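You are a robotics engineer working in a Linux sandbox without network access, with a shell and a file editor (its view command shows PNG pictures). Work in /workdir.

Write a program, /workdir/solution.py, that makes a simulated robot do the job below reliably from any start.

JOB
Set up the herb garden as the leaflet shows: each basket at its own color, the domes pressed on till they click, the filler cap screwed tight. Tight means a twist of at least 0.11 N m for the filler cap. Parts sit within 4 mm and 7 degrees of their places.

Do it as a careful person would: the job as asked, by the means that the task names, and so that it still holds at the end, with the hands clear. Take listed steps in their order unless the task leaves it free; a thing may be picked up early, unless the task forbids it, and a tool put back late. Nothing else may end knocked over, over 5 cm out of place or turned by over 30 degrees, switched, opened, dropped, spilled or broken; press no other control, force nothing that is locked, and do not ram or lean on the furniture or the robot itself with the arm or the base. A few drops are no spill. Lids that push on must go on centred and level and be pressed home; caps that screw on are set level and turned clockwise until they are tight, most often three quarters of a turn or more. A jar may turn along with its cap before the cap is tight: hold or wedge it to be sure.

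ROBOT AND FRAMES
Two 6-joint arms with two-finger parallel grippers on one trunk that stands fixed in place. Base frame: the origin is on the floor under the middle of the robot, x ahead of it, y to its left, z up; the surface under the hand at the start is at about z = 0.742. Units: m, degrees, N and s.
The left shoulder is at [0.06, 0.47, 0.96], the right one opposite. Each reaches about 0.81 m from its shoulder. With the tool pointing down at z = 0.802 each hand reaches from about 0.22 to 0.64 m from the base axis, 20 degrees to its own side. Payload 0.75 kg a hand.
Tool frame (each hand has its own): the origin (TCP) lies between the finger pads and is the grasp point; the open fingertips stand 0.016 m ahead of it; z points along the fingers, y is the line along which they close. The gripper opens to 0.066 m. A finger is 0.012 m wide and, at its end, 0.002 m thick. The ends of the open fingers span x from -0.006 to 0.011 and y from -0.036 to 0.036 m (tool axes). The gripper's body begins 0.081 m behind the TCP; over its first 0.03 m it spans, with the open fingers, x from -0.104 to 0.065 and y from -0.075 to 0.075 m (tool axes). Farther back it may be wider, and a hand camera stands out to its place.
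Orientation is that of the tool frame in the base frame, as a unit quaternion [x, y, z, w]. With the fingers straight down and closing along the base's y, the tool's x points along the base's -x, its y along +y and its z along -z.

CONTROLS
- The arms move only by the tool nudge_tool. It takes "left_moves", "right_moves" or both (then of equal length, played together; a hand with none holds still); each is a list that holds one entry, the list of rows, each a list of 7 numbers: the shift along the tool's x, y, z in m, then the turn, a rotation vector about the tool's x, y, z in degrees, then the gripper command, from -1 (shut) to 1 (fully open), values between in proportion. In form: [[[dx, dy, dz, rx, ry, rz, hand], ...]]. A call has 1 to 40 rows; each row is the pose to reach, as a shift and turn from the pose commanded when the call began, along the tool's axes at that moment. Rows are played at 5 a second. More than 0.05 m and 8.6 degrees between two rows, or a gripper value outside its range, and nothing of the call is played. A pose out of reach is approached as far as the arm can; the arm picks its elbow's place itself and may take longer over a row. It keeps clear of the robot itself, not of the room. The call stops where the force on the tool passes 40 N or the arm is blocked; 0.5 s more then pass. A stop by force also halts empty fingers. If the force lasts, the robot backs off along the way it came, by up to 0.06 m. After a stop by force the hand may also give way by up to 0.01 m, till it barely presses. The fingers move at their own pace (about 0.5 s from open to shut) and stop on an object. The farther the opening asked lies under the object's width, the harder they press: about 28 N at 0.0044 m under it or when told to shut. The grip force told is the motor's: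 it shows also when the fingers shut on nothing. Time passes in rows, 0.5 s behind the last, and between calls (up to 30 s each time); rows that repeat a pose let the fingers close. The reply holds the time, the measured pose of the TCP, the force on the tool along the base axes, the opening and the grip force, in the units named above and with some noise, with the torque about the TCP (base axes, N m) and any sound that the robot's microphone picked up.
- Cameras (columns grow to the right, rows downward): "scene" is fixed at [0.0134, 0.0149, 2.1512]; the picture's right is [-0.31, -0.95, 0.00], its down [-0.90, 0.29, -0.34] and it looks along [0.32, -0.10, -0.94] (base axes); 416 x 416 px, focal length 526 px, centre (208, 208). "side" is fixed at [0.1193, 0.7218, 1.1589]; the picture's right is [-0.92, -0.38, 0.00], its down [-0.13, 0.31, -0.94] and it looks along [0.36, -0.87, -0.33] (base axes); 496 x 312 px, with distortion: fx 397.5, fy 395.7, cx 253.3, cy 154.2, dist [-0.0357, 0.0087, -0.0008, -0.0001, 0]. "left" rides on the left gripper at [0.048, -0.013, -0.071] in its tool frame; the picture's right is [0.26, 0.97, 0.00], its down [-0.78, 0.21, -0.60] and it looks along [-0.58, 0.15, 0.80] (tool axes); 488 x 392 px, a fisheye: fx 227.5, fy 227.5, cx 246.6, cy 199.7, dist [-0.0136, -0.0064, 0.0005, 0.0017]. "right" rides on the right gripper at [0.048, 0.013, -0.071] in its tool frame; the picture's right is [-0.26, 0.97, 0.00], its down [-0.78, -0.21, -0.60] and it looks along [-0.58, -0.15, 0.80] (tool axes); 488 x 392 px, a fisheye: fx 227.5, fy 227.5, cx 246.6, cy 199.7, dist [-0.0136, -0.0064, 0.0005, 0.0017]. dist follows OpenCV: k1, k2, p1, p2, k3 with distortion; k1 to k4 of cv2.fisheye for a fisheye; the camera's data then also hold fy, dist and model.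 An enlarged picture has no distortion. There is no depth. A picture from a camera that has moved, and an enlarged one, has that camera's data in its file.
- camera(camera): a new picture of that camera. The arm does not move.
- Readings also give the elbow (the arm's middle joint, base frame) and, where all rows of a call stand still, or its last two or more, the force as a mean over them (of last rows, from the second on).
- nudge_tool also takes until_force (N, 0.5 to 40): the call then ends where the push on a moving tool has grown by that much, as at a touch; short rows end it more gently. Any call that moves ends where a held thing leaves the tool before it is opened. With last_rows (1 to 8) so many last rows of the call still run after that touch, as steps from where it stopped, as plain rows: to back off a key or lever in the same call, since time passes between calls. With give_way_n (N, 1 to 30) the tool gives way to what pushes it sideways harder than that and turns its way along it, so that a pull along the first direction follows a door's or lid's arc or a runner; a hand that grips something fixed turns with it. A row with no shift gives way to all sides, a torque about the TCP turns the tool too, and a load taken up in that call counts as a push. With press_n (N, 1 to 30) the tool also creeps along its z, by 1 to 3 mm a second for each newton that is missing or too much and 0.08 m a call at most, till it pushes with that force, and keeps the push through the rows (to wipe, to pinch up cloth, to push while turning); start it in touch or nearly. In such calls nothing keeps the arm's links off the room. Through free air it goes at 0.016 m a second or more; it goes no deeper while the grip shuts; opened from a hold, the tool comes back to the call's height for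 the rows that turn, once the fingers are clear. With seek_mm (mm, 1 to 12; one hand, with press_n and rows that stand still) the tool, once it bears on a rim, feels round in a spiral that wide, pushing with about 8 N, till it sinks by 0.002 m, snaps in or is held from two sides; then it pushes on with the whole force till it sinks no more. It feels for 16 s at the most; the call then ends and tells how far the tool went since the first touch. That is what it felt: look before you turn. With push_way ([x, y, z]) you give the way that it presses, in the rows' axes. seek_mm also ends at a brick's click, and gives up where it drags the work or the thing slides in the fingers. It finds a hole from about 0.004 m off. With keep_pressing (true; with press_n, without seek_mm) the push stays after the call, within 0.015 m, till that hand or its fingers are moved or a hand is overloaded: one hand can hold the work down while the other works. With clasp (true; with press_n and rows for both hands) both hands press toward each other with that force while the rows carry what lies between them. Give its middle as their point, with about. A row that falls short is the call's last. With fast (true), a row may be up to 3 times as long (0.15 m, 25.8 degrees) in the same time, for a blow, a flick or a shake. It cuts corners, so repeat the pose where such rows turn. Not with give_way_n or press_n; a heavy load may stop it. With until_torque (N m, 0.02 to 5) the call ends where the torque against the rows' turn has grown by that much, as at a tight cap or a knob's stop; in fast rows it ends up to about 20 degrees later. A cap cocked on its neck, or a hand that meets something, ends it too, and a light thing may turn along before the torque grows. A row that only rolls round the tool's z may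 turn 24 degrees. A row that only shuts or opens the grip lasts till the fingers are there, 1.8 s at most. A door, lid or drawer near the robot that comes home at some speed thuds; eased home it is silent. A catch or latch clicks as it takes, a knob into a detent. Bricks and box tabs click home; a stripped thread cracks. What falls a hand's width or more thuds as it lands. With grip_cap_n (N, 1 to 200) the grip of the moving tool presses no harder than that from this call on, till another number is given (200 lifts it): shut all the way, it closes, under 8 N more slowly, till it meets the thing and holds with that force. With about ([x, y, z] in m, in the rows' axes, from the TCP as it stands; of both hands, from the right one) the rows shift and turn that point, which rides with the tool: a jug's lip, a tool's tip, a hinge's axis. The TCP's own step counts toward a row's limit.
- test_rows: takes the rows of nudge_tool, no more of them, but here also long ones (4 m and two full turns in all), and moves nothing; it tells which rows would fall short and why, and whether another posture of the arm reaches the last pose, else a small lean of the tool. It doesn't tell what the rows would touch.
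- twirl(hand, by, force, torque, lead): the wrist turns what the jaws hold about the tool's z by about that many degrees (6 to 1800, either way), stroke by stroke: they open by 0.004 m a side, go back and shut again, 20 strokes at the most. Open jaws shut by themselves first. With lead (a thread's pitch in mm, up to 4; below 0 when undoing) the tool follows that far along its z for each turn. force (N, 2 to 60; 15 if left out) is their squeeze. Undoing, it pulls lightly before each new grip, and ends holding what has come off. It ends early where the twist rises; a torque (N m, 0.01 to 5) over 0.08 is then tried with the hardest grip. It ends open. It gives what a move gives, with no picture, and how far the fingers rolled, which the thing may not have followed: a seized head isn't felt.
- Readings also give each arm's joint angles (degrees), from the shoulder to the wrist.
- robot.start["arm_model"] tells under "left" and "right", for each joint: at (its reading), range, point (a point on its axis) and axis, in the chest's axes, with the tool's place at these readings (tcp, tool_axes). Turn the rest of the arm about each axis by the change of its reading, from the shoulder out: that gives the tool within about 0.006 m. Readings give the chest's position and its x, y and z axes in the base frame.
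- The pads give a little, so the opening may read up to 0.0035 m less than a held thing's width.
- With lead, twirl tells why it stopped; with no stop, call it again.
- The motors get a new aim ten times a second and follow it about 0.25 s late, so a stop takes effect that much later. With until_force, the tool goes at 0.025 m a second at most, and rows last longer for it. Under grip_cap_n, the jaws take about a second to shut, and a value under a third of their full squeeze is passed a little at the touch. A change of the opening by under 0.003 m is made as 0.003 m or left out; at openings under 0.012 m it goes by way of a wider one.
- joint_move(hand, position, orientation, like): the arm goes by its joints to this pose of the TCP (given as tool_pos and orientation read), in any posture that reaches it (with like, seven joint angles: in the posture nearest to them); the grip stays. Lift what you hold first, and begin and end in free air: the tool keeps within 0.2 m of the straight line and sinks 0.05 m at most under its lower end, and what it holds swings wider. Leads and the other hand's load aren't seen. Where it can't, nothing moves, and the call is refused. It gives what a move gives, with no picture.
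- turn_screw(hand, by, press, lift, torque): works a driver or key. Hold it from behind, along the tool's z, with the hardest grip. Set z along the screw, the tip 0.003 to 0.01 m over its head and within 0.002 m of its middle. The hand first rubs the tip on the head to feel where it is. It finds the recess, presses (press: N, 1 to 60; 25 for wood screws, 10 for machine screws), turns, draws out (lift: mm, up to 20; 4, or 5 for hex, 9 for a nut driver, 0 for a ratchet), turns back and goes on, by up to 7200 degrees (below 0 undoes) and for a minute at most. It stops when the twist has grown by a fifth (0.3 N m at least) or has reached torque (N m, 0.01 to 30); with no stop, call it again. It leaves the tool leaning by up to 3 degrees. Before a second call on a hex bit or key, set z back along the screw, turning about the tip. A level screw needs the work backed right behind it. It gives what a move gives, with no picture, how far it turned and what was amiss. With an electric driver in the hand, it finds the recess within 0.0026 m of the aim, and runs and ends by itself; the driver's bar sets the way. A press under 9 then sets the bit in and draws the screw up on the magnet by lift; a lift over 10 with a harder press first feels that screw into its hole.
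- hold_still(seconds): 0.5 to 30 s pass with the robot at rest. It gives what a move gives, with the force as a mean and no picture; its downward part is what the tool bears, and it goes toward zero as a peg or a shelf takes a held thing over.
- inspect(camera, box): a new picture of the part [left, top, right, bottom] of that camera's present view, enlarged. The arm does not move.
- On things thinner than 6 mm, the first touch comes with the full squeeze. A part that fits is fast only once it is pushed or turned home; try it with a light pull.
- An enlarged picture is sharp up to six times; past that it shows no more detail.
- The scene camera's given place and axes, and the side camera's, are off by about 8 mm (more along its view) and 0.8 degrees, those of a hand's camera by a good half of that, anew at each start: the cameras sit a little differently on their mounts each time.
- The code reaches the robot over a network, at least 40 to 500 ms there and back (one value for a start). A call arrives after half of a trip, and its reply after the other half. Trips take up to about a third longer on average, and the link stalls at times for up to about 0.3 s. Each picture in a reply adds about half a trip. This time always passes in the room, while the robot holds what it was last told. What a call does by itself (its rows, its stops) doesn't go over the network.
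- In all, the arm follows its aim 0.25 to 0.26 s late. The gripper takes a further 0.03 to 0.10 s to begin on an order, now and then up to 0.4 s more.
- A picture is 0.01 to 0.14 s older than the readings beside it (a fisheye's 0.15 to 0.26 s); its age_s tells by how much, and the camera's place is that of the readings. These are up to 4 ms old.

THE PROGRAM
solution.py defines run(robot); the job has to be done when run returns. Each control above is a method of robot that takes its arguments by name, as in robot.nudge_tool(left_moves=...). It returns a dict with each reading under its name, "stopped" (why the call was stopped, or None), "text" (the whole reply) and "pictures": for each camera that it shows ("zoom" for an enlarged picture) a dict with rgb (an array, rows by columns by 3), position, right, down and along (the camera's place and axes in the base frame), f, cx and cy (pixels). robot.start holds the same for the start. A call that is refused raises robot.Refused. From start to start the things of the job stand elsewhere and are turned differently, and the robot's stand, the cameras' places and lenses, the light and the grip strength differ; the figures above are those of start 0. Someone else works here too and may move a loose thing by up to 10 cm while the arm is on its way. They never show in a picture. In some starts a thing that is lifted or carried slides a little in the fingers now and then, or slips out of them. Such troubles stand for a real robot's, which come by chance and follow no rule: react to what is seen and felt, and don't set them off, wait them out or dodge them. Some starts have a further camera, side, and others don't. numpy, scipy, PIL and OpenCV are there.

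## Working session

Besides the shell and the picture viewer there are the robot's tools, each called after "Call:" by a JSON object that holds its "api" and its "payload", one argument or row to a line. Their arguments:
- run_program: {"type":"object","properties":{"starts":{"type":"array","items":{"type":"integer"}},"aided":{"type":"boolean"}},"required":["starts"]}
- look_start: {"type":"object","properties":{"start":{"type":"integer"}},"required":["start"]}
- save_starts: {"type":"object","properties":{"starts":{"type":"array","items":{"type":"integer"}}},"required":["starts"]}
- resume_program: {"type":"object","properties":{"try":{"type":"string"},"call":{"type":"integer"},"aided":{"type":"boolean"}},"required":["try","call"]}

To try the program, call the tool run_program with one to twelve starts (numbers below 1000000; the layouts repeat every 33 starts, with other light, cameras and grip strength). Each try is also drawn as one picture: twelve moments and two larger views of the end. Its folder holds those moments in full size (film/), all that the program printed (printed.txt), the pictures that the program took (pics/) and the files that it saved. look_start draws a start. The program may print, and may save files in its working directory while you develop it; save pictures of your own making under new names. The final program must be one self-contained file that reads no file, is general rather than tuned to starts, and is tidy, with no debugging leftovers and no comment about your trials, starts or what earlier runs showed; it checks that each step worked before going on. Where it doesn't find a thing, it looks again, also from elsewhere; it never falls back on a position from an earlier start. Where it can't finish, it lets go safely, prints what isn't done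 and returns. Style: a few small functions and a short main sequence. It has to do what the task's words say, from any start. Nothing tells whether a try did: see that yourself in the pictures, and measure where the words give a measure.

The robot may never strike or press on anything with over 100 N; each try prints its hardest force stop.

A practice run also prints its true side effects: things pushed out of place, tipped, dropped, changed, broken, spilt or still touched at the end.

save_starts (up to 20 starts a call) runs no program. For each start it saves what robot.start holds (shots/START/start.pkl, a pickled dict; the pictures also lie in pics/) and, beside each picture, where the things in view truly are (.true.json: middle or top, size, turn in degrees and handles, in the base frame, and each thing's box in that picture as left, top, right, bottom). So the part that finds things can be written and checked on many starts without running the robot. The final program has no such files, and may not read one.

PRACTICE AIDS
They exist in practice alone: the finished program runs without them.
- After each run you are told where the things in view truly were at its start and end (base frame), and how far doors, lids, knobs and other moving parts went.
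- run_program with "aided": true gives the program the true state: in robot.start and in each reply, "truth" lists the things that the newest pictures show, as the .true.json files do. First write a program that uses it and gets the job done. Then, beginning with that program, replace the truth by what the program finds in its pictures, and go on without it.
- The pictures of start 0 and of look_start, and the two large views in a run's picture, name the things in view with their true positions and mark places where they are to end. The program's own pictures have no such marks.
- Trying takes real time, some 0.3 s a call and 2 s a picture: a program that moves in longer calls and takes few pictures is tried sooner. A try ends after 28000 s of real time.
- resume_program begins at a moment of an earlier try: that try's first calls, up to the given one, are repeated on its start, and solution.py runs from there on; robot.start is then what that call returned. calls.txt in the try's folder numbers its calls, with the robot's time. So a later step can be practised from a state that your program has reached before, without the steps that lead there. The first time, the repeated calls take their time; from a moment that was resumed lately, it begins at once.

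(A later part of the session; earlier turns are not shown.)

```bash
cd /workdir && ls && wc -l src/*.py && cat src/a_kin.py src/b_shape.py src/c_view.py
```

```text
an1.py
armfit.pkl
armfit.py
boxfit.py
exp1.py
exp2.py
fing.pkl
fing.py
fing2.py
geo.py
geo0.pkl
geo1.pkl
geo1a.pkl
geo2.py
geo_init.py
lay.py
lib.py
logs.py
mont.py
pics
runs
shots
solution.py
src
start0
v
   48 src/a_kin.py
  103 src/b_shape.py
   75 src/c_view.py
   92 src/d_fit.py
   20 src/dev.py
  120 src/e_parts.py
  458 total
import numpy as np
import cv2
from scipy import ndimage
from scipy.optimize import least_squares
from scipy.spatial import ConvexHull
from scipy.spatial.transform import Rotation

MM, DEG = 0.001, np.pi / 180
X, Y, Z = np.eye(3)


# ---------------------------------------------------------------- poses

def rot(vector):
    return cv2.Rodrigues(np.asarray(vector, float))[0]


def rotvec(matrix):
    return Rotation.from_matrix(matrix[:3, :3]).as_rotvec()


def pose(place=(0, 0, 0), turn=(0, 0, 0)):
    """4 x 4 pose from a place and a rotation vector or matrix."""
    T = np.eye(4)
    T[:3, :3] = turn if np.ndim(turn) == 2 else rot(turn)
    T[:3, 3] = place
    return T


def inv(T):
    return pose(-T[:3, :3].T @ T[:3, 3], T[:3, :3].T)


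def apply(T, points):
    return np.asarray(points, float) @ T[:3, :3].T + T[:3, 3]


def unit(v):
    v = np.asarray(v, float)
    return v / np.maximum(np.linalg.norm(v, axis=-1, keepdims=True), 1e-12)


def cross(a, b):
    return np.array([a[1] * b[2] - a[2] * b[1], a[2] * b[0] - a[0] * b[2], a[0] * b[1] - a[1] * b[0]])


def wrap(angle):
    return (angle + np.pi) % (2 * np.pi) - np.pi


# ---------------------------------------------------------------- shapes

class Solid:
    """Convex body, given by its corners in mm."""

    def __init__(self, corners):
        self.corners = np.asarray(corners, float) * MM
        self.planes = np.unique(ConvexHull(self.corners).equations.round(6), axis=0)
        self.middle = (self.corners.max(0) + self.corners.min(0)) / 2
        self.radius = np.linalg.norm(self.corners - self.middle, axis=1).max()

    def distance(self, points):
        return (points @ self.planes[:, :3].T + self.planes[:, 3]).max(-1)

    def hides(self, points, eye, margin):
        """Which points cannot be seen from the eye, with the body grown by the margin."""
        start = points @ self.planes[:, :3].T + self.planes[:, 3] - margin
        rate = (eye - points) @ self.planes[:, :3].T
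        meet = -start / np.where(np.abs(rate) < 1e-12, 1e-12, rate)
        enter = np.where(rate < 0, meet, 0).max(1)
        leave = np.where(rate >= 0, meet, 1).min(1)
        return np.maximum(enter, 0) < np.minimum(leave, 1)


def box(x0, x1, y0, y1, z0, z1):
    return Solid([(x, y, z) for x in (x0, x1) for y in (y0, y1) for z in (z0, z1)])


def cone(r0, z0, r1, z1, x=0, y=0):
    turns = np.arange(16) * np.pi / 8
    return Solid([(x + r * np.cos(a), y + r * np.sin(a), z) for r, z in ((r0, z0), (r1, z1)) for a in turns])


class Shape:
    """A part's bodies and the edges that it shows in a picture; sizes are given in mm.

    Each edge point has a tangent and an outward direction. Its step tells whether the picture
    gets darker (-1) or brighter (+1) outward, or 0 where that depends on the background.
    """

    def __init__(self, *solids):
        self.solids, self.sides = list(solids), []
        self.edges = np.zeros((0, 10))

    def add(self, points, tangents, outward, step):
        columns = [np.broadcast_to(c, (len(points), 3)) for c in (points * MM, tangents, outward)]
        self.edges = np.vstack([self.edges, np.column_stack(columns + [np.full(len(points), step)])])

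    def line(self, a, b, count, outward=Z, step=0):
        a, b = np.array(a, float), np.array(b, float)
        self.add(a + (np.arange(count)[:, None] + 0.5) / count * (b - a), unit(b - a), outward, step)

    def frame(self, x0, x1, y0, y1, z, counts, step=0, gap=0):
        self.line((x0 + gap, y0, z), (x1 - gap, y0, z), counts[0], -Y, step)
        self.line((x0 + gap, y1, z), (x1 - gap, y1, z), counts[0], Y, step)
        self.line((x0, y0 + gap, z), (x0, y1 - gap, z), counts[1], -X, step)
        self.line((x1, y0 + gap, z), (x1, y1 - gap, z), counts[1], X, step)

    def circle(self, r, z, count, x=0, y=0, step=0):
        a = (np.arange(count) + 0.5) * 2 * np.pi / count
        out = np.column_stack([np.cos(a), np.sin(a), 0 * a])
        self.add(out * r + (x, y, z), np.cross(Z, out), out, step)

    def side(self, a, ra, b, rb, count, step=0):
        """Outline of a round or tapered rod from a to b."""
        self.sides.append((np.array(a) * MM, ra * MM, np.array(b) * MM, rb * MM, count, step))

    def block(self, x0, x1, y0, y1, z0, z1, r, counts, step=0):
        """A box whose edges are rounded by r; its outline is that of twelve rods."""
        low, high = np.array([x0, y0, z0]) + r, np.array([x1, y1, z1]) - r
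        inner = [np.where(np.array(c), high, low) for c in np.ndindex(2, 2, 2)]
        self.solids.append(Solid([c + s * r * axis for c in inner for axis in np.eye(3) for s in (-1, 1)]))
        for a in inner:
            for axis in range(3):
                if a[axis] == low[axis] and counts[axis]:
                    self.side(a, r, np.where(np.arange(3) == axis, high, a), r, counts[axis], step)

    def seen_from(self, eye):
        """Rows of point, tangent, outward direction and step, for an eye in the part's frame."""
        rows = [self.edges]
        for a, ra, b, rb, count, step in self.sides:
            length = np.linalg.norm(b - a)
            axis = (b - a) / length
            height = (eye - a) @ axis
            toward = eye - a - height * axis
            cos = np.clip((ra + (rb - ra) * height / length) / max(np.linalg.norm(toward), 1e-9), -1, 1)
            toward = unit(toward)
            across = np.sqrt(1 - cos * cos) * cross(axis, toward)
            share = (np.arange(count)[:, None] + 0.5) / count
            for out in (cos * toward + across, cos * toward - across):
                p, q = a + ra * out, b + rb * out
                row = np.empty((count, 10))
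                row[:, :3], row[:, 3:6], row[:, 6:9], row[:, 9] = p + share * (q - p), unit(q - p), out, step
                rows.append(row)
        return np.vstack(rows)

    def hides(self, points, eye, margin):
        hidden = np.zeros(len(points), bool)
        for solid in self.solids:
            hidden |= solid.hides(points, eye, margin)
        return hidden


# ---------------------------------------------------------------- pictures

class View:
    """A picture with its lens; T is the camera's pose as far as it is known."""

    def __init__(self, picture):
        self.rgb = np.asarray(picture['rgb'], np.float32)
        self.size = np.array(self.rgb.shape[1::-1])
        self.f = np.array([picture['f'], picture.get('fy', picture['f'])])
        self.centre = np.array([picture['cx'], picture['cy']]) - 0.5
        self.fisheye = picture['dist'] if picture.get('model') == 'fisheye' else None
        axes = np.column_stack([picture['right'], picture['down'], picture['along']])
        self.given = pose(picture['position'], Rotation.from_matrix(axes).as_matrix())
        self.T = self.given

    def project(self, points):
        """Pixels of points in the camera's frame."""
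        flat, depth = points[..., :2], points[..., 2:]
        if self.fisheye is None:
            return self.centre + self.f * flat / np.maximum(depth, 1e-3)
        r = np.hypot(flat[..., :1], flat[..., 1:]) + 1e-12
        angle = np.arctan2(r, depth)
        return self.centre + self.f * flat * (self.bend(angle) * angle / r)

    def bend(self, angle):
        k, square = self.fisheye, np.minimum(angle, 1.4) ** 2
        return 1 + square * (k[0] + square * (k[1] + square * (k[2] + square * k[3])))

    def rays(self, pixels):
        flat = (np.asarray(pixels, float) - self.centre) / self.f
        if self.fisheye is None:
            return unit(np.concatenate([flat, np.ones_like(flat[..., :1])], -1))
        angle = r = np.linalg.norm(flat, axis=-1, keepdims=True) + 1e-12
        for _ in range(4):
            angle = r / self.bend(angle)
        return np.concatenate([flat / r * np.sin(angle), np.cos(angle)], -1)

    def shows(self, pixels, border=3):
        inside = ((pixels > border) & (pixels < self.size - 1 - border)).all(-1)
        if self.fisheye is not None:
            inside &= np.linalg.norm(pixels - self.centre, axis=-1) < 0.49 * self.size[0] - border
        return inside

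    def sample(self, pixels, image=None):
        image = self.rgb if image is None else image
        grid = np.asarray(pixels, np.float32).reshape(len(pixels), -1, 2)
        values = cv2.remap(image, grid, None, cv2.INTER_LINEAR, borderMode=cv2.BORDER_REPLICATE)
        return values.reshape(np.shape(pixels)[:-1] + image.shape[2:])

    def outline(self, edges, T):
        """Pixels and outward normals of edge points of a part whose pose in the camera is T."""
        points = apply(T, edges[:, :3])
        pixels = self.project(points)
        along = unit(self.project(points + 1e-4 * edges[:, 3:6] @ T[:3, :3].T) - pixels)
        outward = self.project(points + 1e-4 * edges[:, 6:9] @ T[:3, :3].T) - pixels
        normals = along[:, ::-1] * (1, -1)
        return pixels, normals * np.where((normals * outward).sum(1) < 0, -1, 1)[:, None]

    def steps(self, pixels, normals, signs, reach):
        """Offsets and strengths of the colour steps along each normal, a row for each point."""
        offsets = np.arange(-np.ceil(reach) - 1.5, np.ceil(reach) + 1.6, 0.5)
        line = pixels[:, None] + offsets[:, None] * normals[:, None]
        along = (normals[:, ::-1] * (1, -1))[:, None]
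        colours = sum(self.sample(line + k * along) for k in (-1, 0, 1)) / 3
        colours = ndimage.gaussian_filter1d(colours, 0.8, axis=1, mode='nearest')
        slope = colours[:, 2:] - colours[:, :-2]
        light = slope.mean(2)
        size = np.sqrt(light ** 2 + 2 * slope.var(2))
        before, here, after = size[:, :-2], size[:, 1:-1], size[:, 2:]
        peak = (here > before) & (here >= after) & (light[:, 1:-1] * signs[:, None] >= 0)
        shift = 0.25 * (after - before) / np.maximum(2 * here - before - after, 1e-6)
        strength = np.where(peak, here / (colours[:, 2:-2].mean(2) + 40), 0)
        return offsets[2:-2] + np.clip(shift, -0.5, 0.5), strength
```

```bash
cd /workdir && cat src/d_fit.py src/e_parts.py src/dev.py exp2.py lib.py logs.py
```

```text
# ---------------------------------------------------------------- fitting outlines

def twist(T):
    return np.r_[T[:3, 3], rotvec(T)]


def moved(T, step):
    """The pose T after a small shift and turn along its own axes."""
    return T @ pose(step[:3], step[3:])


def carry(T):
    """Takes a small shift and turn in T's axes into those of the frame that T is given in."""
    A = np.zeros((6, 6))
    A[:3, :3] = A[3:, 3:] = T[:3, :3]
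    A[:3, 3:] = np.cross(T[:3, 3], T[:3, :3].T).T
    return A


def spread(mm, degrees):
    """Covariance of a pose from its standard deviations."""
    return np.diag(np.r_[np.broadcast_to(mm, 3) * MM, np.broadcast_to(degrees, 3) * DEG] ** 2)


def slopes(view, points, normals, T):
    """How far each edge point moves along its normal, in pixels, for each small change of T."""
    local = apply(T, points)
    shifts = view.project(local[:, None] + 1e-5 * T[:3, :3].T) - view.project(local)[:, None]
    linear = (shifts * normals[:, None]).sum(2) / 1e-5
    return np.hstack([linear, np.cross(points, linear)])


def search(view, edges, T, cov):
    """The pose within the spread cov around T at which most edge points lie on a colour step."""
    edges = edges[::len(edges) // 150 + 1]
    pixels, normals = view.outline(edges, T)
    root = np.linalg.cholesky(cov + 1e-14 * np.eye(6))
    J = slopes(view, edges[:, :3], normals, T) @ root
    reach = int(np.clip(3.5 * np.linalg.norm(J, axis=1).max() + 3, 4, 70))
    offsets, strengths = view.steps(pixels, normals, edges[:, 9], reach)
    marks = np.sqrt(np.clip((strengths - 0.008) / 0.06, 0, 1)).astype(np.float32)
    _, sizes, axes = np.linalg.svd(J / np.sqrt(len(J)), full_matrices=False)
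    rows, rng = np.arange(len(edges)), np.random.default_rng(0)
    best, width, count = np.zeros((1, 6)), np.inf, 3000
    for blur in np.maximum(sizes[0] / np.array([5, 8, 14, 25, 50]), 0.7):
        soft = np.minimum(cv2.GaussianBlur(marks, (0, 1), 2 * blur) * 5 * blur, 1)
        soft = soft - 0.5 * np.minimum(cv2.GaussianBlur(marks, (0, 1), 8 * blur) * 5 * blur, 1)
        noise = rng.standard_normal((count, len(sizes))) * np.minimum(width / (sizes + 1e-9), 1.2 if count > 1500 else 0.4)
        tries = np.vstack([best, best[rng.integers(len(best), size=count)] + noise @ axes])
        columns = np.clip((2 * tries @ J.T + marks.shape[1] / 2).astype(int), 0, marks.shape[1] - 1)
        scores = soft[rows, columns].mean(1) - 0.004 * (tries ** 2).sum(1)
        best, width, count = tries[np.argsort(-scores)[:30]], blur, 1000
    return moved(T, root @ best[0])


class Fit:
    """Pose T of a part in a camera, found from a guess with the spread cov.

    share is the part of its outline that was found, info the inverse covariance that the
    picture alone gives and pull the step from T toward the picture's own best pose, times info.
    """

    def __init__(self, view, edges_at, guess, cov):
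        self.T, self.share, self.count = guess, 0.0, 0
        edges = edges_at(guess)
        if len(edges) < 8:
            return
        T, prior = search(view, edges, guess, cov), np.linalg.inv(cov + 1e-14 * np.eye(6))
        for reach in (3, 2, 1.2):
            edges = edges_at(T)
            if len(edges) < 8:
                return
            pixels, normals = view.outline(edges, T)
            J = slopes(view, edges[:, :3], normals, T)
            grain = np.hypot(0.45, 0.2 * MM * np.linalg.norm(J[:, :3], axis=1))
            offsets, strengths = view.steps(pixels, normals, edges[:, 9], 3 * reach * grain.max())
            rows, step = np.arange(len(edges)), np.zeros(6)
            for _ in range(3):
                gaps = (offsets - (J @ step)[:, None]) / grain[:, None]
                pick = (np.minimum(strengths, 0.1) * np.exp(-0.25 * (gaps / reach) ** 2)).argmax(1)
                gap, clear = gaps[rows, pick], np.clip(strengths[rows, pick] / 0.015 - 0.5, 0, 1)
                weights = clear / (1 + (gap / reach) ** 2) ** 2 / grain ** 2 * min(0.5, 40 / len(edges))
                info, pull = J.T @ (J * weights[:, None]), J.T @ (weights * offsets[rows, pick])
                step = np.linalg.solve(info + prior, pull + prior @ twist(inv(T) @ guess))
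            T = moved(T, step)
        self.T, self.info, self.pull, self.count = T, info, pull - info @ step, len(edges)
        self.found = clear * (np.abs(gap) < 2)
        self.share, self.pixels = self.found.mean(), pixels
        off = twist(inv(guess) @ T)
        self.surprise = np.sqrt(off @ prior @ off)


# ---------------------------------------------------------------- the kit (mm; z up from each part's foot)

RIM, FLOOR, CRADLE, SOCKET, SOCKET_FLOOR = 66, 4, (-70, 24), (0, 67.5), 26
LIP, DECK_TOP, NECK, NECK_TOP = 6.5, 10.7, (100, 33), 19.7
HOLES = [(57 * k, -12) for k in range(-2, 3)]
FLANGE, LAMP_SOCKET = 36, (0, 46)


def tank_shape():
    s = Shape(box(-150, 150, -55, -51, 0, 65.4), box(-150, 150, 51, 55, 0, 65.4), box(-150, -146, -55, 55, 0, 65.4),
              box(146, 150, -55, 55, 0, 65.4), box(-150, 150, -55, 55, 0, FLOOR), box(-15.5, 15.5, 55, 80, 0, 65.7))
    s.frame(-150, 150, -55, 55, 65.4, (30, 14), gap=6)
    s.frame(-146.2, 146.2, -51.2, 51.2, 65.4, (10, 4), 1, gap=6)
    s.frame(-150, 150, -55, 55, 0.2, (20, 8), gap=6)
    s.frame(-11.4, 11.4, 59.2, 75.9, 65.7, (7, 6), 1, gap=1)
    s.line((-15, 80, 65.7), (15, 80, 65.7), 6, Y)
    x, y = CRADLE
    for e in (-1, 1):
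        s.line((e * 15.5, 57, 65.7), (e * 15.5, 80, 65.7), 5, e * X)
        s.line((e * 15.5, 80, 5), (e * 15.5, 80, 65), 5, e * X)
        s.line((x + e * 24, y - 17, 13.8), (x + e * 24, y + 17, 13.8), 4, e * X)
        for f in (-1, 1):
            s.line((x + e * 14, y + f * 19, 13.8), (x + e * 22, y + f * 19, 13.8), 2, f * Y)
    return s


def deck_shape():
    s = Shape(box(-150, 150, -55, 55, LIP, DECK_TOP), cone(12, DECK_TOP, 12, NECK_TOP, *NECK))
    s.frame(-150, 150, -55, 55, DECK_TOP, (30, 12), 1, gap=2)
    s.frame(-150, 150, -55, 55, LIP, (30, 12), 1, gap=2)
    for x, y in HOLES:
        s.circle(15.5, DECK_TOP, 16, x, y)
        s.frame(x - 22.1, x + 22.1, -52, -36.7, DECK_TOP + 0.2, (6, 3), -1, gap=1)
    s.circle(12, NECK_TOP, 12, *NECK)
    s.circle(9, NECK_TOP, 12, *NECK, step=1)
    s.block(-29.8, 29.8, 22, 34, 7, 30.8, 2.5, (4, 1, 1))
    return s


def basket_shape():
    s = Shape(cone(12.4, 0, 14.7, FLANGE), cone(21, FLANGE, 21, 39), cone(15.5, 39, 15.5, 50))
    for r, z, count in ((15.5, 50, 24), (13.4, 50, 24), (21, FLANGE, 32), (21, 39, 32), (12.4, 0.2, 24)):
        s.circle(r, z, count)
    s.side((0, 0, 0), 12.4, (0, 0, FLANGE), 14.7, 8)
    s.side((0, 0, 39), 15.5, (0, 0, 50), 15.5, 3)
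    return s


def sponge_shape():
    s = Shape(cone(9.1, 0, 11.9, 34), cone(11.9, 34, 11.8, 56))
    s.circle(11.8, 56, 24)
    s.circle(9.1, 0.1, 24)
    s.circle(3, 56.1, 6, step=1)
    s.side((0, 0, 0), 9.1, (0, 0, 34), 11.9, 10)
    s.side((0, 0, 34), 11.9, (0, 0, 56), 11.8, 7)
    return s


def dome_shape():
    s = Shape(cone(19.1, 0, 18.5, 23), cone(18.5, 23, 16, 28.8), cone(16, 28.8, 9, 32))
    s.circle(19.1, 0.1, 40)
    s.side((0, 0, 0), 19.1, (0, 0, 23), 18.5, 8)
    s.side((0, 0, 23), 18.5, (0, 0, 28.8), 16, 2)
    s.circle(18.5, 23, 32)
    s.circle(16, 28.8, 32)
    return s


def pump_shape():
    s = Shape(cone(5, 34, 5, 46))
    s.block(-19.9, 19.9, -14.9, 14.9, 0, 33.8, 2.5, (10, 8, 8), 1)
    s.circle(5, 46, 8)
    s.circle(3, 46, 6, step=1)
    return s


def cap_shape():
    s = Shape(cone(16.5, 0, 16.2, 15.3), cone(16.2, 15.3, 4, 17))
    s.circle(16.5, 0.2, 40)
    s.circle(16.2, 15.3, 32)
    s.side((0, 0, 0), 16.5, (0, 0, 14), 16.5, 5)
    return s


def post_shape():
    s = Shape()
    s.block(-10.9, 10.9, -7.9, 7.9, -79.9, 79.9, 0.5, (8, 6, 24))
    return s


def lamp_shape():
    s = Shape()
    s.block(-109.8, 109.8, -58.4, -12.6, 0.5, 18, 3, (30, 10, 2))
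    s.block(-15, 15, -16, 37, 0.5, 18, 2, (0, 10, 0))
    s.block(-15.4, 15.4, 33.6, 58.4, 0, 31.2, 0.7, (8, 6, 6))
    for x in np.linspace(50, 90, 7):
        for e in (-1, 1):
            s.frame(e * x - 0.9, e * x + 0.9, -49, -22, 18.1, (1, 2), 1)
    return s


def finger_shape(width):
    """Both fingers in the tool's frame, at an opening in mm."""
    s = Shape()
    for e in (-1, 1):
        def at(x, y, z):
            return np.array([x, e * (y + width / 2), z])
        tip = [at(x, y, 16.3) for x in (-0.6, 8.9) for y in (0, 1.7)]
        root = [at(x, y, z) for x, z in ((19.3, -38), (-26, -53), (19, -53)) for y in (6.3, 26.7)]
        bulge = [at(x, y, z) for x, z in ((19, -38), (27.5, -48), (27, -55), (-26, -53), (20, -82), (-20, -82))
                 for y in (7, 27)]
        s.solids += [Solid(tip + root), Solid(bulge)]
        s.line(at(8, 0, 16.5), at(0.3, -0.2, 16.1), 8, Z, 1)
        s.line(at(-0.6, -0.2, 16), at(-25.1, 6.6, -51), 24, -X, 1)
        s.line(at(8.7, 1.66, 16.54), at(16.6, 20.5, -24.1), 20, e * Y, 1)
        s.line(at(11, 1.17, 5.7), at(19.3, 5.9, -37.6), 6, X)
        s.line(at(2.3, 1.9, -2), at(-16.8, 7.1, -55), 8, X)
    return s


import pickle as _pickle, time as _time
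class Recorder:
    """dev only: logs every call and reply"""
    def __init__(self, robot):
        self._r = robot; self.start = robot.start; self.Refused = robot.Refused
        self._f = open('log.pkl', 'wb'); self.n = 0
        _pickle.dump(('start', {}, robot.start), self._f)
        self.last = robot.start
    def note(self, kind, **kw):
        _pickle.dump(('note:' + kind, kw, None), self._f); self._f.flush()
    def __getattr__(self, name):
        def call(**kw):
            self.n += 1
            r = getattr(self._r, name)(**kw)
            self.last = r
            _pickle.dump((name, kw, r), self._f); self._f.flush()
            return r
        return call

AX=[Z,Y,Y,X,Y,X]
OFF=[(0,0,0),(0,0,0),(0.06,0,0.3),(0.2,0,0),(0.1,0,0),(0,0,0)]
class A0:
    def __init__(s,robot,name):
        s.r=robot; s.name=name; s.side=1 if name=='left' else -1; s.sh=np.array([0.06,0.47*s.side,0.96]); s.C=None; s.g=1
    def fk(s,q):
        T=pose(s.sh); q=np.array(q)-[0,0,np.pi/2,0,0,0]
        for a,o,x in zip(AX,OFF,q): T=T@pose(o,a*x)
        return T@pose((0.1997,0,0),Y*np.pi/2)
    def ik(s,T):
        w=T[:3,3]-0.1997*T[:3,2]-s.sh; q0=np.arctan2(w[1],w[0]); r=np.hypot(w[0],w[1]); d=np.linalg.norm(w); a=np.hypot(.06,.3); b=.3
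        if d>0.597: return None
        al=np.arccos((a*a+d*d-b*b)/(2*a*d)); be=np.arccos((a*a+b*b-d*d)/(2*a*b)); k=np.arctan2(.06,.3)
        q1=np.pi/2-np.arctan2(w[2],r)-al-k; q2=np.pi-be+k
        R=(rot(Z*q0)@rot(Y*(q1+q2-np.pi/2))).T@T[:3,:3]@rot(-Y*np.pi/2)
        return np.array([q0,q1,q2,np.arctan2(R[1,0],-R[2,0]),np.arccos(R[0,0]),np.arctan2(R[0,1],R[0,2])])
    def jm(s,T):
        r=s.r.joint_move(hand=s.name,position=T[:3,3].tolist(),orientation=Rotation.from_matrix(T[:3,:3]).as_quat().tolist()); s.C=T; return r
    def go(s,T,g=None):
        if g is not None: s.g=g
        a,b=s.ik(s.C),s.ik(T); D=inv(s.C)@T
        n=int(max(np.linalg.norm(D[:3,3])/0.025,np.abs(a-b).sum()/(8*DEG)))+1
        Ts=[s.fk(a+(b-a)*k/n) for k in range(1,n+1)]; Ts.append(T)
        for i in range(0,len(Ts),40):
            rows=[np.r_[(inv(s.C)@U)[:3,3],rotvec(inv(s.C)@U)/DEG,s.g].tolist() for U in Ts[i:i+40]]
            r=s.r.nudge_tool(**{s.name+'_moves':[rows]}); s.C=Ts[i:i+40][-1]
            if r['stopped']: print('STOP',r['stopped'])
        return r
def tool(P,az,tilt,roll=0): return pose(P,rot(Z*az*DEG)@rot(Y*(180-tilt)*DEG)@rot(Z*roll*DEG))
def zoom(robot,cam,P,size):
    p=robot.start['pictures'][cam]; d=np.asarray(P,float)-p['position']
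    x,y,z=d@p['right'],d@p['down'],d@p['along']; u,v=p['cx']+p['f']*x/z,p['cy']+p['f']*y/z
    H,W=p['rgb'].shape[:2]; w=max(size*p['f']/z/2,W/12); h=w*H/W
    if not(0<u<W and 0<v<H): return
    u=np.clip(u,w,W-w); v=np.clip(v,h,H-h)
    try: return robot.inspect(camera=cam,box=[int(u-w),int(v-h),int(u+w),int(v+h)])
    except robot.Refused as e: print(e)
def run(robot):
    robot=Recorder(robot); tr={t['name']:t for t in robot.start['truth']}
    rng=np.random.default_rng(int(robot.start['left_tool_pos'][0]*1e4))
    L,R=A0(robot,'left'),A0(robot,'right')
    park={L:tool((0.2,0.72,1.1),60,0),R:tool((0.2,-0.72,1.1),-60,0)}
    for a in (L,R):
        a.jm(tool(np.array(robot.start[a.name+'_tool_pos'])+[0,0,0.02],0,0)); a.go(park[a])
    robot.camera(camera='scene')
    for n,t in tr.items():
        if 'basket' in n and 'yellow' not in n and 'orange' not in n: continue
        for cam in ('scene','side'):
            robot.note('part',name=n,cam=cam); zoom(robot,cam,t['centre'],max(t['size'])*1.15)
    tk=np.array(tr['herb garden tank']['centre']); dk=np.array(tr['herb garden deck']['centre'])
    for cam in ('scene','side'):
        robot.note('part',name='dome',cam=cam); zoom(robot,cam,dk+[0.14,0,0],0.2)
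        robot.note('part',name='socket',cam=cam); zoom(robot,cam,tk+[0.02,0.04,0],0.15)
        robot.note('part',name='leaflet',cam=cam); zoom(robot,cam,tk+[0.3,0.0,0.12],0.55)
    for a in (L,R):
        k=0
        while k<22:
            c=dk if a is L and k<7 else tk
            az=np.degrees(np.arctan2(*(c-a.sh)[1::-1]))+rng.uniform(-50,50); tilt=rng.uniform(0,50); roll=rng.uniform(-10,10)
            if k%4==3: az+=rng.uniform(-100,100); tilt=rng.uniform(0,10)
            P=c+[rng.uniform(-0.16,0.0),rng.uniform(-0.12,0.12),0]; P[2]=tk[2]+rng.uniform(0.10,0.2)
            T=tool(P,az,tilt,roll); q=a.ik(T)
            if q is None or q[4]<20*DEG or q[4]>115*DEG or abs(q[5])>165*DEG or abs(q[3])>100*DEG or (P-0.1*T[:3,2])[0]<0.24: continue
            d=unit(apply(inv(T),c)-[0.048,0,-0.071])
            if d@unit([-0.42,0,0.9])<np.cos(25*DEG): continue
            a.go(T); robot.note('view',arm=a.name,C=T); robot.camera(camera=a.name); k+=1
        T=tool((0.42,0.25*a.side,0.95),-30*a.side,0); a.go(T)
        for g in (1,0.5,0,-0.3,-0.65,-1):
            a.go(T,g); robot.hold_still(seconds=0.5); robot.note('finger',arm=a.name); robot.camera(camera=a.name)
        for T in (tool((0.42,0.15*a.side,0.98),-40*a.side,0),tool((0.42,0.15*a.side,0.98),50*a.side,0),tool((0.45,0.1*a.side,1.05),-40*a.side,70),tool((0.45,0.1*a.side,1.05),-40*a.side,70,90)):
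            a.go(T,1)
            for cam in ('scene','side'):
                robot.note('gripper',arm=a.name,cam=cam); zoom(robot,cam,T[:3,3]-0.08*T[:3,2],0.3 if cam=='scene' else 0.45)
        a.go(tool((0.4,0.25*a.side,1.08),-30*a.side,0)); a.go(park[a])
import glob as _g, sys, pickle, logs, mont
for _f in sorted(_g.glob('/workdir/src/[a-y]_*.py')): exec(compile(open(_f).read(),_f,'exec'))
np.set_printoptions(precision=2,suppress=True,linewidth=220)
def toolpose(r,a): return pose(r[a+'_tool_pos'],Rotation.from_quat(r[a+'_orientation']).as_matrix())
def draw(v,items,scale=2):
    im=cv2.resize(v.rgb[:,:,::-1].astype(np.uint8),None,fx=scale,fy=scale,interpolation=cv2.INTER_CUBIC)
    for px,col in items:
        for p in px: cv2.circle(im,tuple(int(a) for a in ((p+0.5)*scale-0.5)*16),14,col,-1,cv2.LINE_AA,4)
    return im
U6=np.array([MM]*3+[DEG]*3)
import pickle, glob
def load(run,start='*'):
    d=glob.glob(f'/workdir/runs/{int(run):03d}_*start{start}')[0]
    out=[]
    with open(d+'/log.pkl','rb') as f:
        while True:
            try: out.append(pickle.load(f))
            except Exception: break
    return out
def pics(L):
    """(note, kw, picture, last readings, truth)"""
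    out=[]; note=(None,{}); last=L[0][2]
    for n,kw,r in L[1:]:
        if n.startswith('note:'): note=(n[5:],kw); continue
        if 'left_tool_pos' in r: last=r
        for p in r.get('pictures',{}).values(): out.append((note[0],note[1],p,last,r.get('truth')))
    return out
```

View /workdir/start0/pics/000_scene.png

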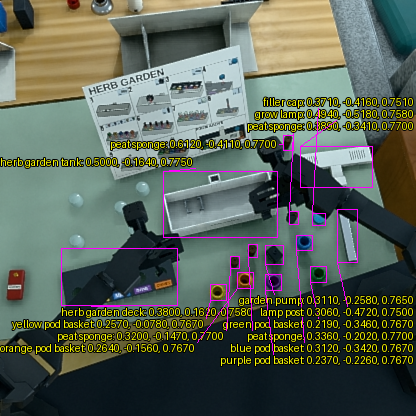

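```bash
cd /workdir && cat armfit.py mont.py lay.py && cat fing2.py | head -60 && ls runs v | head -100
```

```text
from lib import *
import time
S={k:globals()[k+'_shape']() for k in 'tank deck basket sponge dome pump cap post lamp'.split()}
G,OB,_=pickle.load(open('geo1.pkl','rb')); F,MT=pickle.load(open('fing.pkl','rb'))
out=[]; bad=[]
for st in (0,5,8,2):
    objs=[(k,T@pose((0,0,0.008),X*np.pi/2) if k=='post' else T) for k,T in OB[st] if k!='dome' and not(st==5 and k=='tank')]
    for n,kw,p,r,t in logs.pics(logs.load(6,st)):
        if n!='view': continue
        a=kw['arm']; v=View(p); M=MT[st,a]; Tt=toolpose(r,a); fs=finger_shape(65.9)
        def edges_at(A):
            out=[]; eye=inv(A)[:3,3]
            for k,T in objs:
                e=apply(inv(T),eye); E=S[k].seen_from(e); E=E[~S[k].hides(E[:,:3],e,-0.15*MM)]
                E[:,:3]=apply(T,E[:,:3]); E[:,3:6]=E[:,3:6]@T[:3,:3].T; E[:,6:9]=E[:,6:9]@T[:3,:3].T; out.append(E)
            E=np.vstack(out); E=E[v.shows(v.project(apply(A,E[:,:3])))&(np.linalg.norm(E[:,:3]-eye,axis=1)<0.45)]
            return E[~fs.hides(apply(M@A,E[:,:3]),M[:3,3],1*MM)]
        A=inv(Tt@M); C=carry(Tt)@spread(6,2.5)@carry(Tt).T; t0=time.time()
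        f=Fit(v,edges_at,A,C); f=Fit(v,edges_at,f.T,C*0.2)
        e=twist(inv(Tt)@inv(f.T)@inv(M))/U6
        if st==0: print(st,a,'%.2f'%f.share,f.count,e,'%.2f'%(time.time()-t0))
        out.append(dict(st=st,a=a,r=r,cam=inv(f.T),M=M,share=f.share,C=kw['C'],info=f.info,given=v.given))
pickle.dump(out,open('armfit.pkl','wb')); print(np.sort([o['share'] for o in out]))
import sys, cv2, numpy as np
def mont(files, out, cols=3, size=None, scale=1):
    ims=[]
    for f in files:
        im=cv2.imread(f) if isinstance(f,str) else f
        if size: im=cv2.resize(im,size,interpolation=cv2.INTER_CUBIC)
        elif scale!=1: im=cv2.resize(im,None,fx=scale,fy=scale,interpolation=cv2.INTER_CUBIC)
        if isinstance(f,str): cv2.putText(im,f.split('/')[-1][:-4],(3,14),0,0.5,(0,0,255),1)
        ims.append(im)
    h=max(i.shape[0] for i in ims); w=max(i.shape[1] for i in ims)
    rows=(len(ims)+cols-1)//cols
    M=np.zeros((rows*h,min(cols,len(ims))*w,3),np.uint8)
    for k,i in enumerate(ims):
        M[k//cols*h:k//cols*h+i.shape[0],k%cols*w:k%cols*w+i.shape[1]]=i
    cv2.imwrite(out,M)
if __name__=='__main__':
    mont(sys.argv[4:],sys.argv[1],int(sys.argv[2]),scale=float(sys.argv[3]))
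import json, glob, pickle, numpy as np
def things(i):
    out=[]
    for f in glob.glob(f'shots/{i}/pics/*.true.json'):
        for t in json.load(open(f))['things']:
            if not any(o['name']==t['name'] and o['centre']==t['centre'] for o in out): out.append(t)
    return out
if __name__=='__main__':
  for i in range(33):
    T=things(i)
    g=lambda n:[t for t in T if n in t['name']]
    s=pickle.load(open(f'shots/{i}/start.pkl','rb'))
    f=lambda t:'(%.2f %5.2f %4d)'%(t['centre'][0],t['centre'][1],t['yaw'])
    print('%2d'%i,len(T),'side' in s['pictures'],g('tank')[0]['foot_top_z'][0],'tank',f(g('tank')[0]),'deck',f(g('deck')[0]),'pump',f(g('pump')[0]),'post',f(g('post')[0]),g('post')[0]['foot_top_z'][1]-g('post')[0]['foot_top_z'][0]>0.019,'lamp',f(g('grow')[0]),'cap',f(g('cap')[0]))
  print(set(t['name']+str(t['size'])+str(t['tilt']) for i in range(33) for t in things(i)))
from fing import *
F=dict(ax=6.1+2.6,ay=0,az=16.5,bx=-3+2.6,by=0,bz=16.5,ex=-29,ey=8,ez=-51,ox=8.7,oy=1.5,cx=19,cy=25,cz=-37.6,dy=5.7,rx=20,rz=-51,rr=7,ry=27,fx=3,fy=1.5,fz=-2,gx=-16.8,gy=7.1)
def fshape(g,w):
    g=type('o',(),g); s=Shape()
    for e in (-1,1):
        p=lambda x,y,z:np.array((x,e*(y+w/2),z))
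        A,B,E_=p(g.ax,g.ay,g.az),p(g.bx,g.by,g.bz),p(g.ex,g.ey,g.ez)
        s.line(A*.9+B*.1,B*.9+A*.1,8,Z,1); s.line(B,E_,24,-X,1); O=p(g.ax,g.oy,g.az); C=p(g.cx,g.cy,g.cz); s.line(O,O*.25+C*.75,20,e*Y,1)
        s.line(A*.8+.2*p(g.cx,g.dy,g.cz),p(g.cx,g.dy,g.cz),8,X,0); s.line(p(g.fx,g.fy,g.fz),p(g.gx,g.gy,-55),10,X,0)
        for a in np.radians(np.linspace(-25,55,8)):
            o=np.array([np.cos(a),0,np.sin(a)]); s.add((p(g.rx,g.ry,g.rz)+g.rr*o)[None],np.cross(Y,o),e*Y,1)
    return s
D=[]
for i in range(33):
    s=pickle.load(open(f'shots/{i}/start.pkl','rb'))
    for a in ('left','right'):
        v=View(s['pictures'][a]); M=inv(toolpose(s,a))@v.T; V=[(v,65.9)]
        if i in (0,5,8,2): V+=[(View(p),r[a+'_grip_width']/MM) for n,kw,p,r,t in logs.pics(logs.load(6,i)) if n=='finger' and kw['arm']==a and r[a+'_grip_width']>0.03]
        D.append(dict(i=i,a=a,V=V,M0=M,T=inv(M)))
for d in D:
    E=fshape(F,65.9).edges; f=Fit(d['V'][0][0],lambda T:E,d['T'],carry(d['M0'])@spread(3,0.4)@carry(d['M0']).T); d['T']=f.T; d['sh']=f.share
print(np.round([d['sh'] for d in D],2))
K=list(F); n=len(K)+6*len(D)
for reach in (4,3,3,2,2,1.5,1,1,1):
    H=np.zeros((n,n)); b=np.zeros(n); cache={}; RS=[]
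    for di,d in enumerate(D):
        idx=list(range(len(K)))+list(range(len(K)+6*di,len(K)+6*di+6))
        for v,w in d['V']:
            if w not in cache: cache[w]=[fshape(F,w).edges]+[fshape({**F,k:F[k]+.01},w).edges for k in K]
            E=cache[w][0]; px,nr=v.outline(E,d['T']); off,st=v.steps(px,nr,E[:,9],2*reach); j=(np.minimum(st,.1)*np.exp(-.5*(off/reach)**2)).argmax(1); ar=np.arange(len(j)); r=off[ar,j]
            wt=(st[ar,j]>.015)/(1+(2*r/reach)**2)**2*v.shows(px); RS.append(np.where(st[ar,j]>.015,r,np.nan))
            J=np.column_stack([((v.project(apply(d['T'],e[:,:3]))-px)*nr).sum(1)/.01 for e in cache[w][1:]]+[slopes(v,E[:,:3],nr,d['T'])])
            H[np.ix_(idx,idx)]+=J.T@(J*wt[:,None]); b[idx]+=J.T@(wt*r)
        s=idx[-6:]; Pm=np.linalg.inv(carry(d['M0'])@spread(3,0.4)@carry(d['M0']).T); H[np.ix_(s,s)]+=Pm; b[s]+=Pm@twist(inv(d['T'])@inv(d['M0']))
    H[range(len(K)),range(len(K))]+=[1e5 if k in('ez','cz','fz') else .3 for k in K]
    x=np.linalg.solve(H,b)
    for k,e in zip(K,x): F[k]+=e
    for di,d in enumerate(D): d['T']=moved(d['T'],x[len(K)+6*di:][:6])
print({k:round(float(v),2) for k,v in F.items()})
print(np.nanmedian(RS,0)[:78].round(1)); print(np.nanmedian(abs(np.array(RS)),0)[:78].round(1))
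for a in ('left','right'):
    e=np.array([twist(inv(d['M0'])@inv(d['T']))/([MM]*3+[DEG]*3) for d in D if d['a']==a]); print(a,e.mean(0),e.std(0),abs(e).max(0)); print(np.linalg.norm(e[:,:3],axis=1).round(1))
pickle.dump((F,{(d['i'],d['a']):inv(d['T']) for d in D}),open('fing.pkl','wb'))
runs:
003_start2
004_start2
005_start2
006_start0
006_start2
006_start5
006_start8

v:
a.png
b.png
scenes0.png
scenes12.png
scenes18.png
scenes6.png
```

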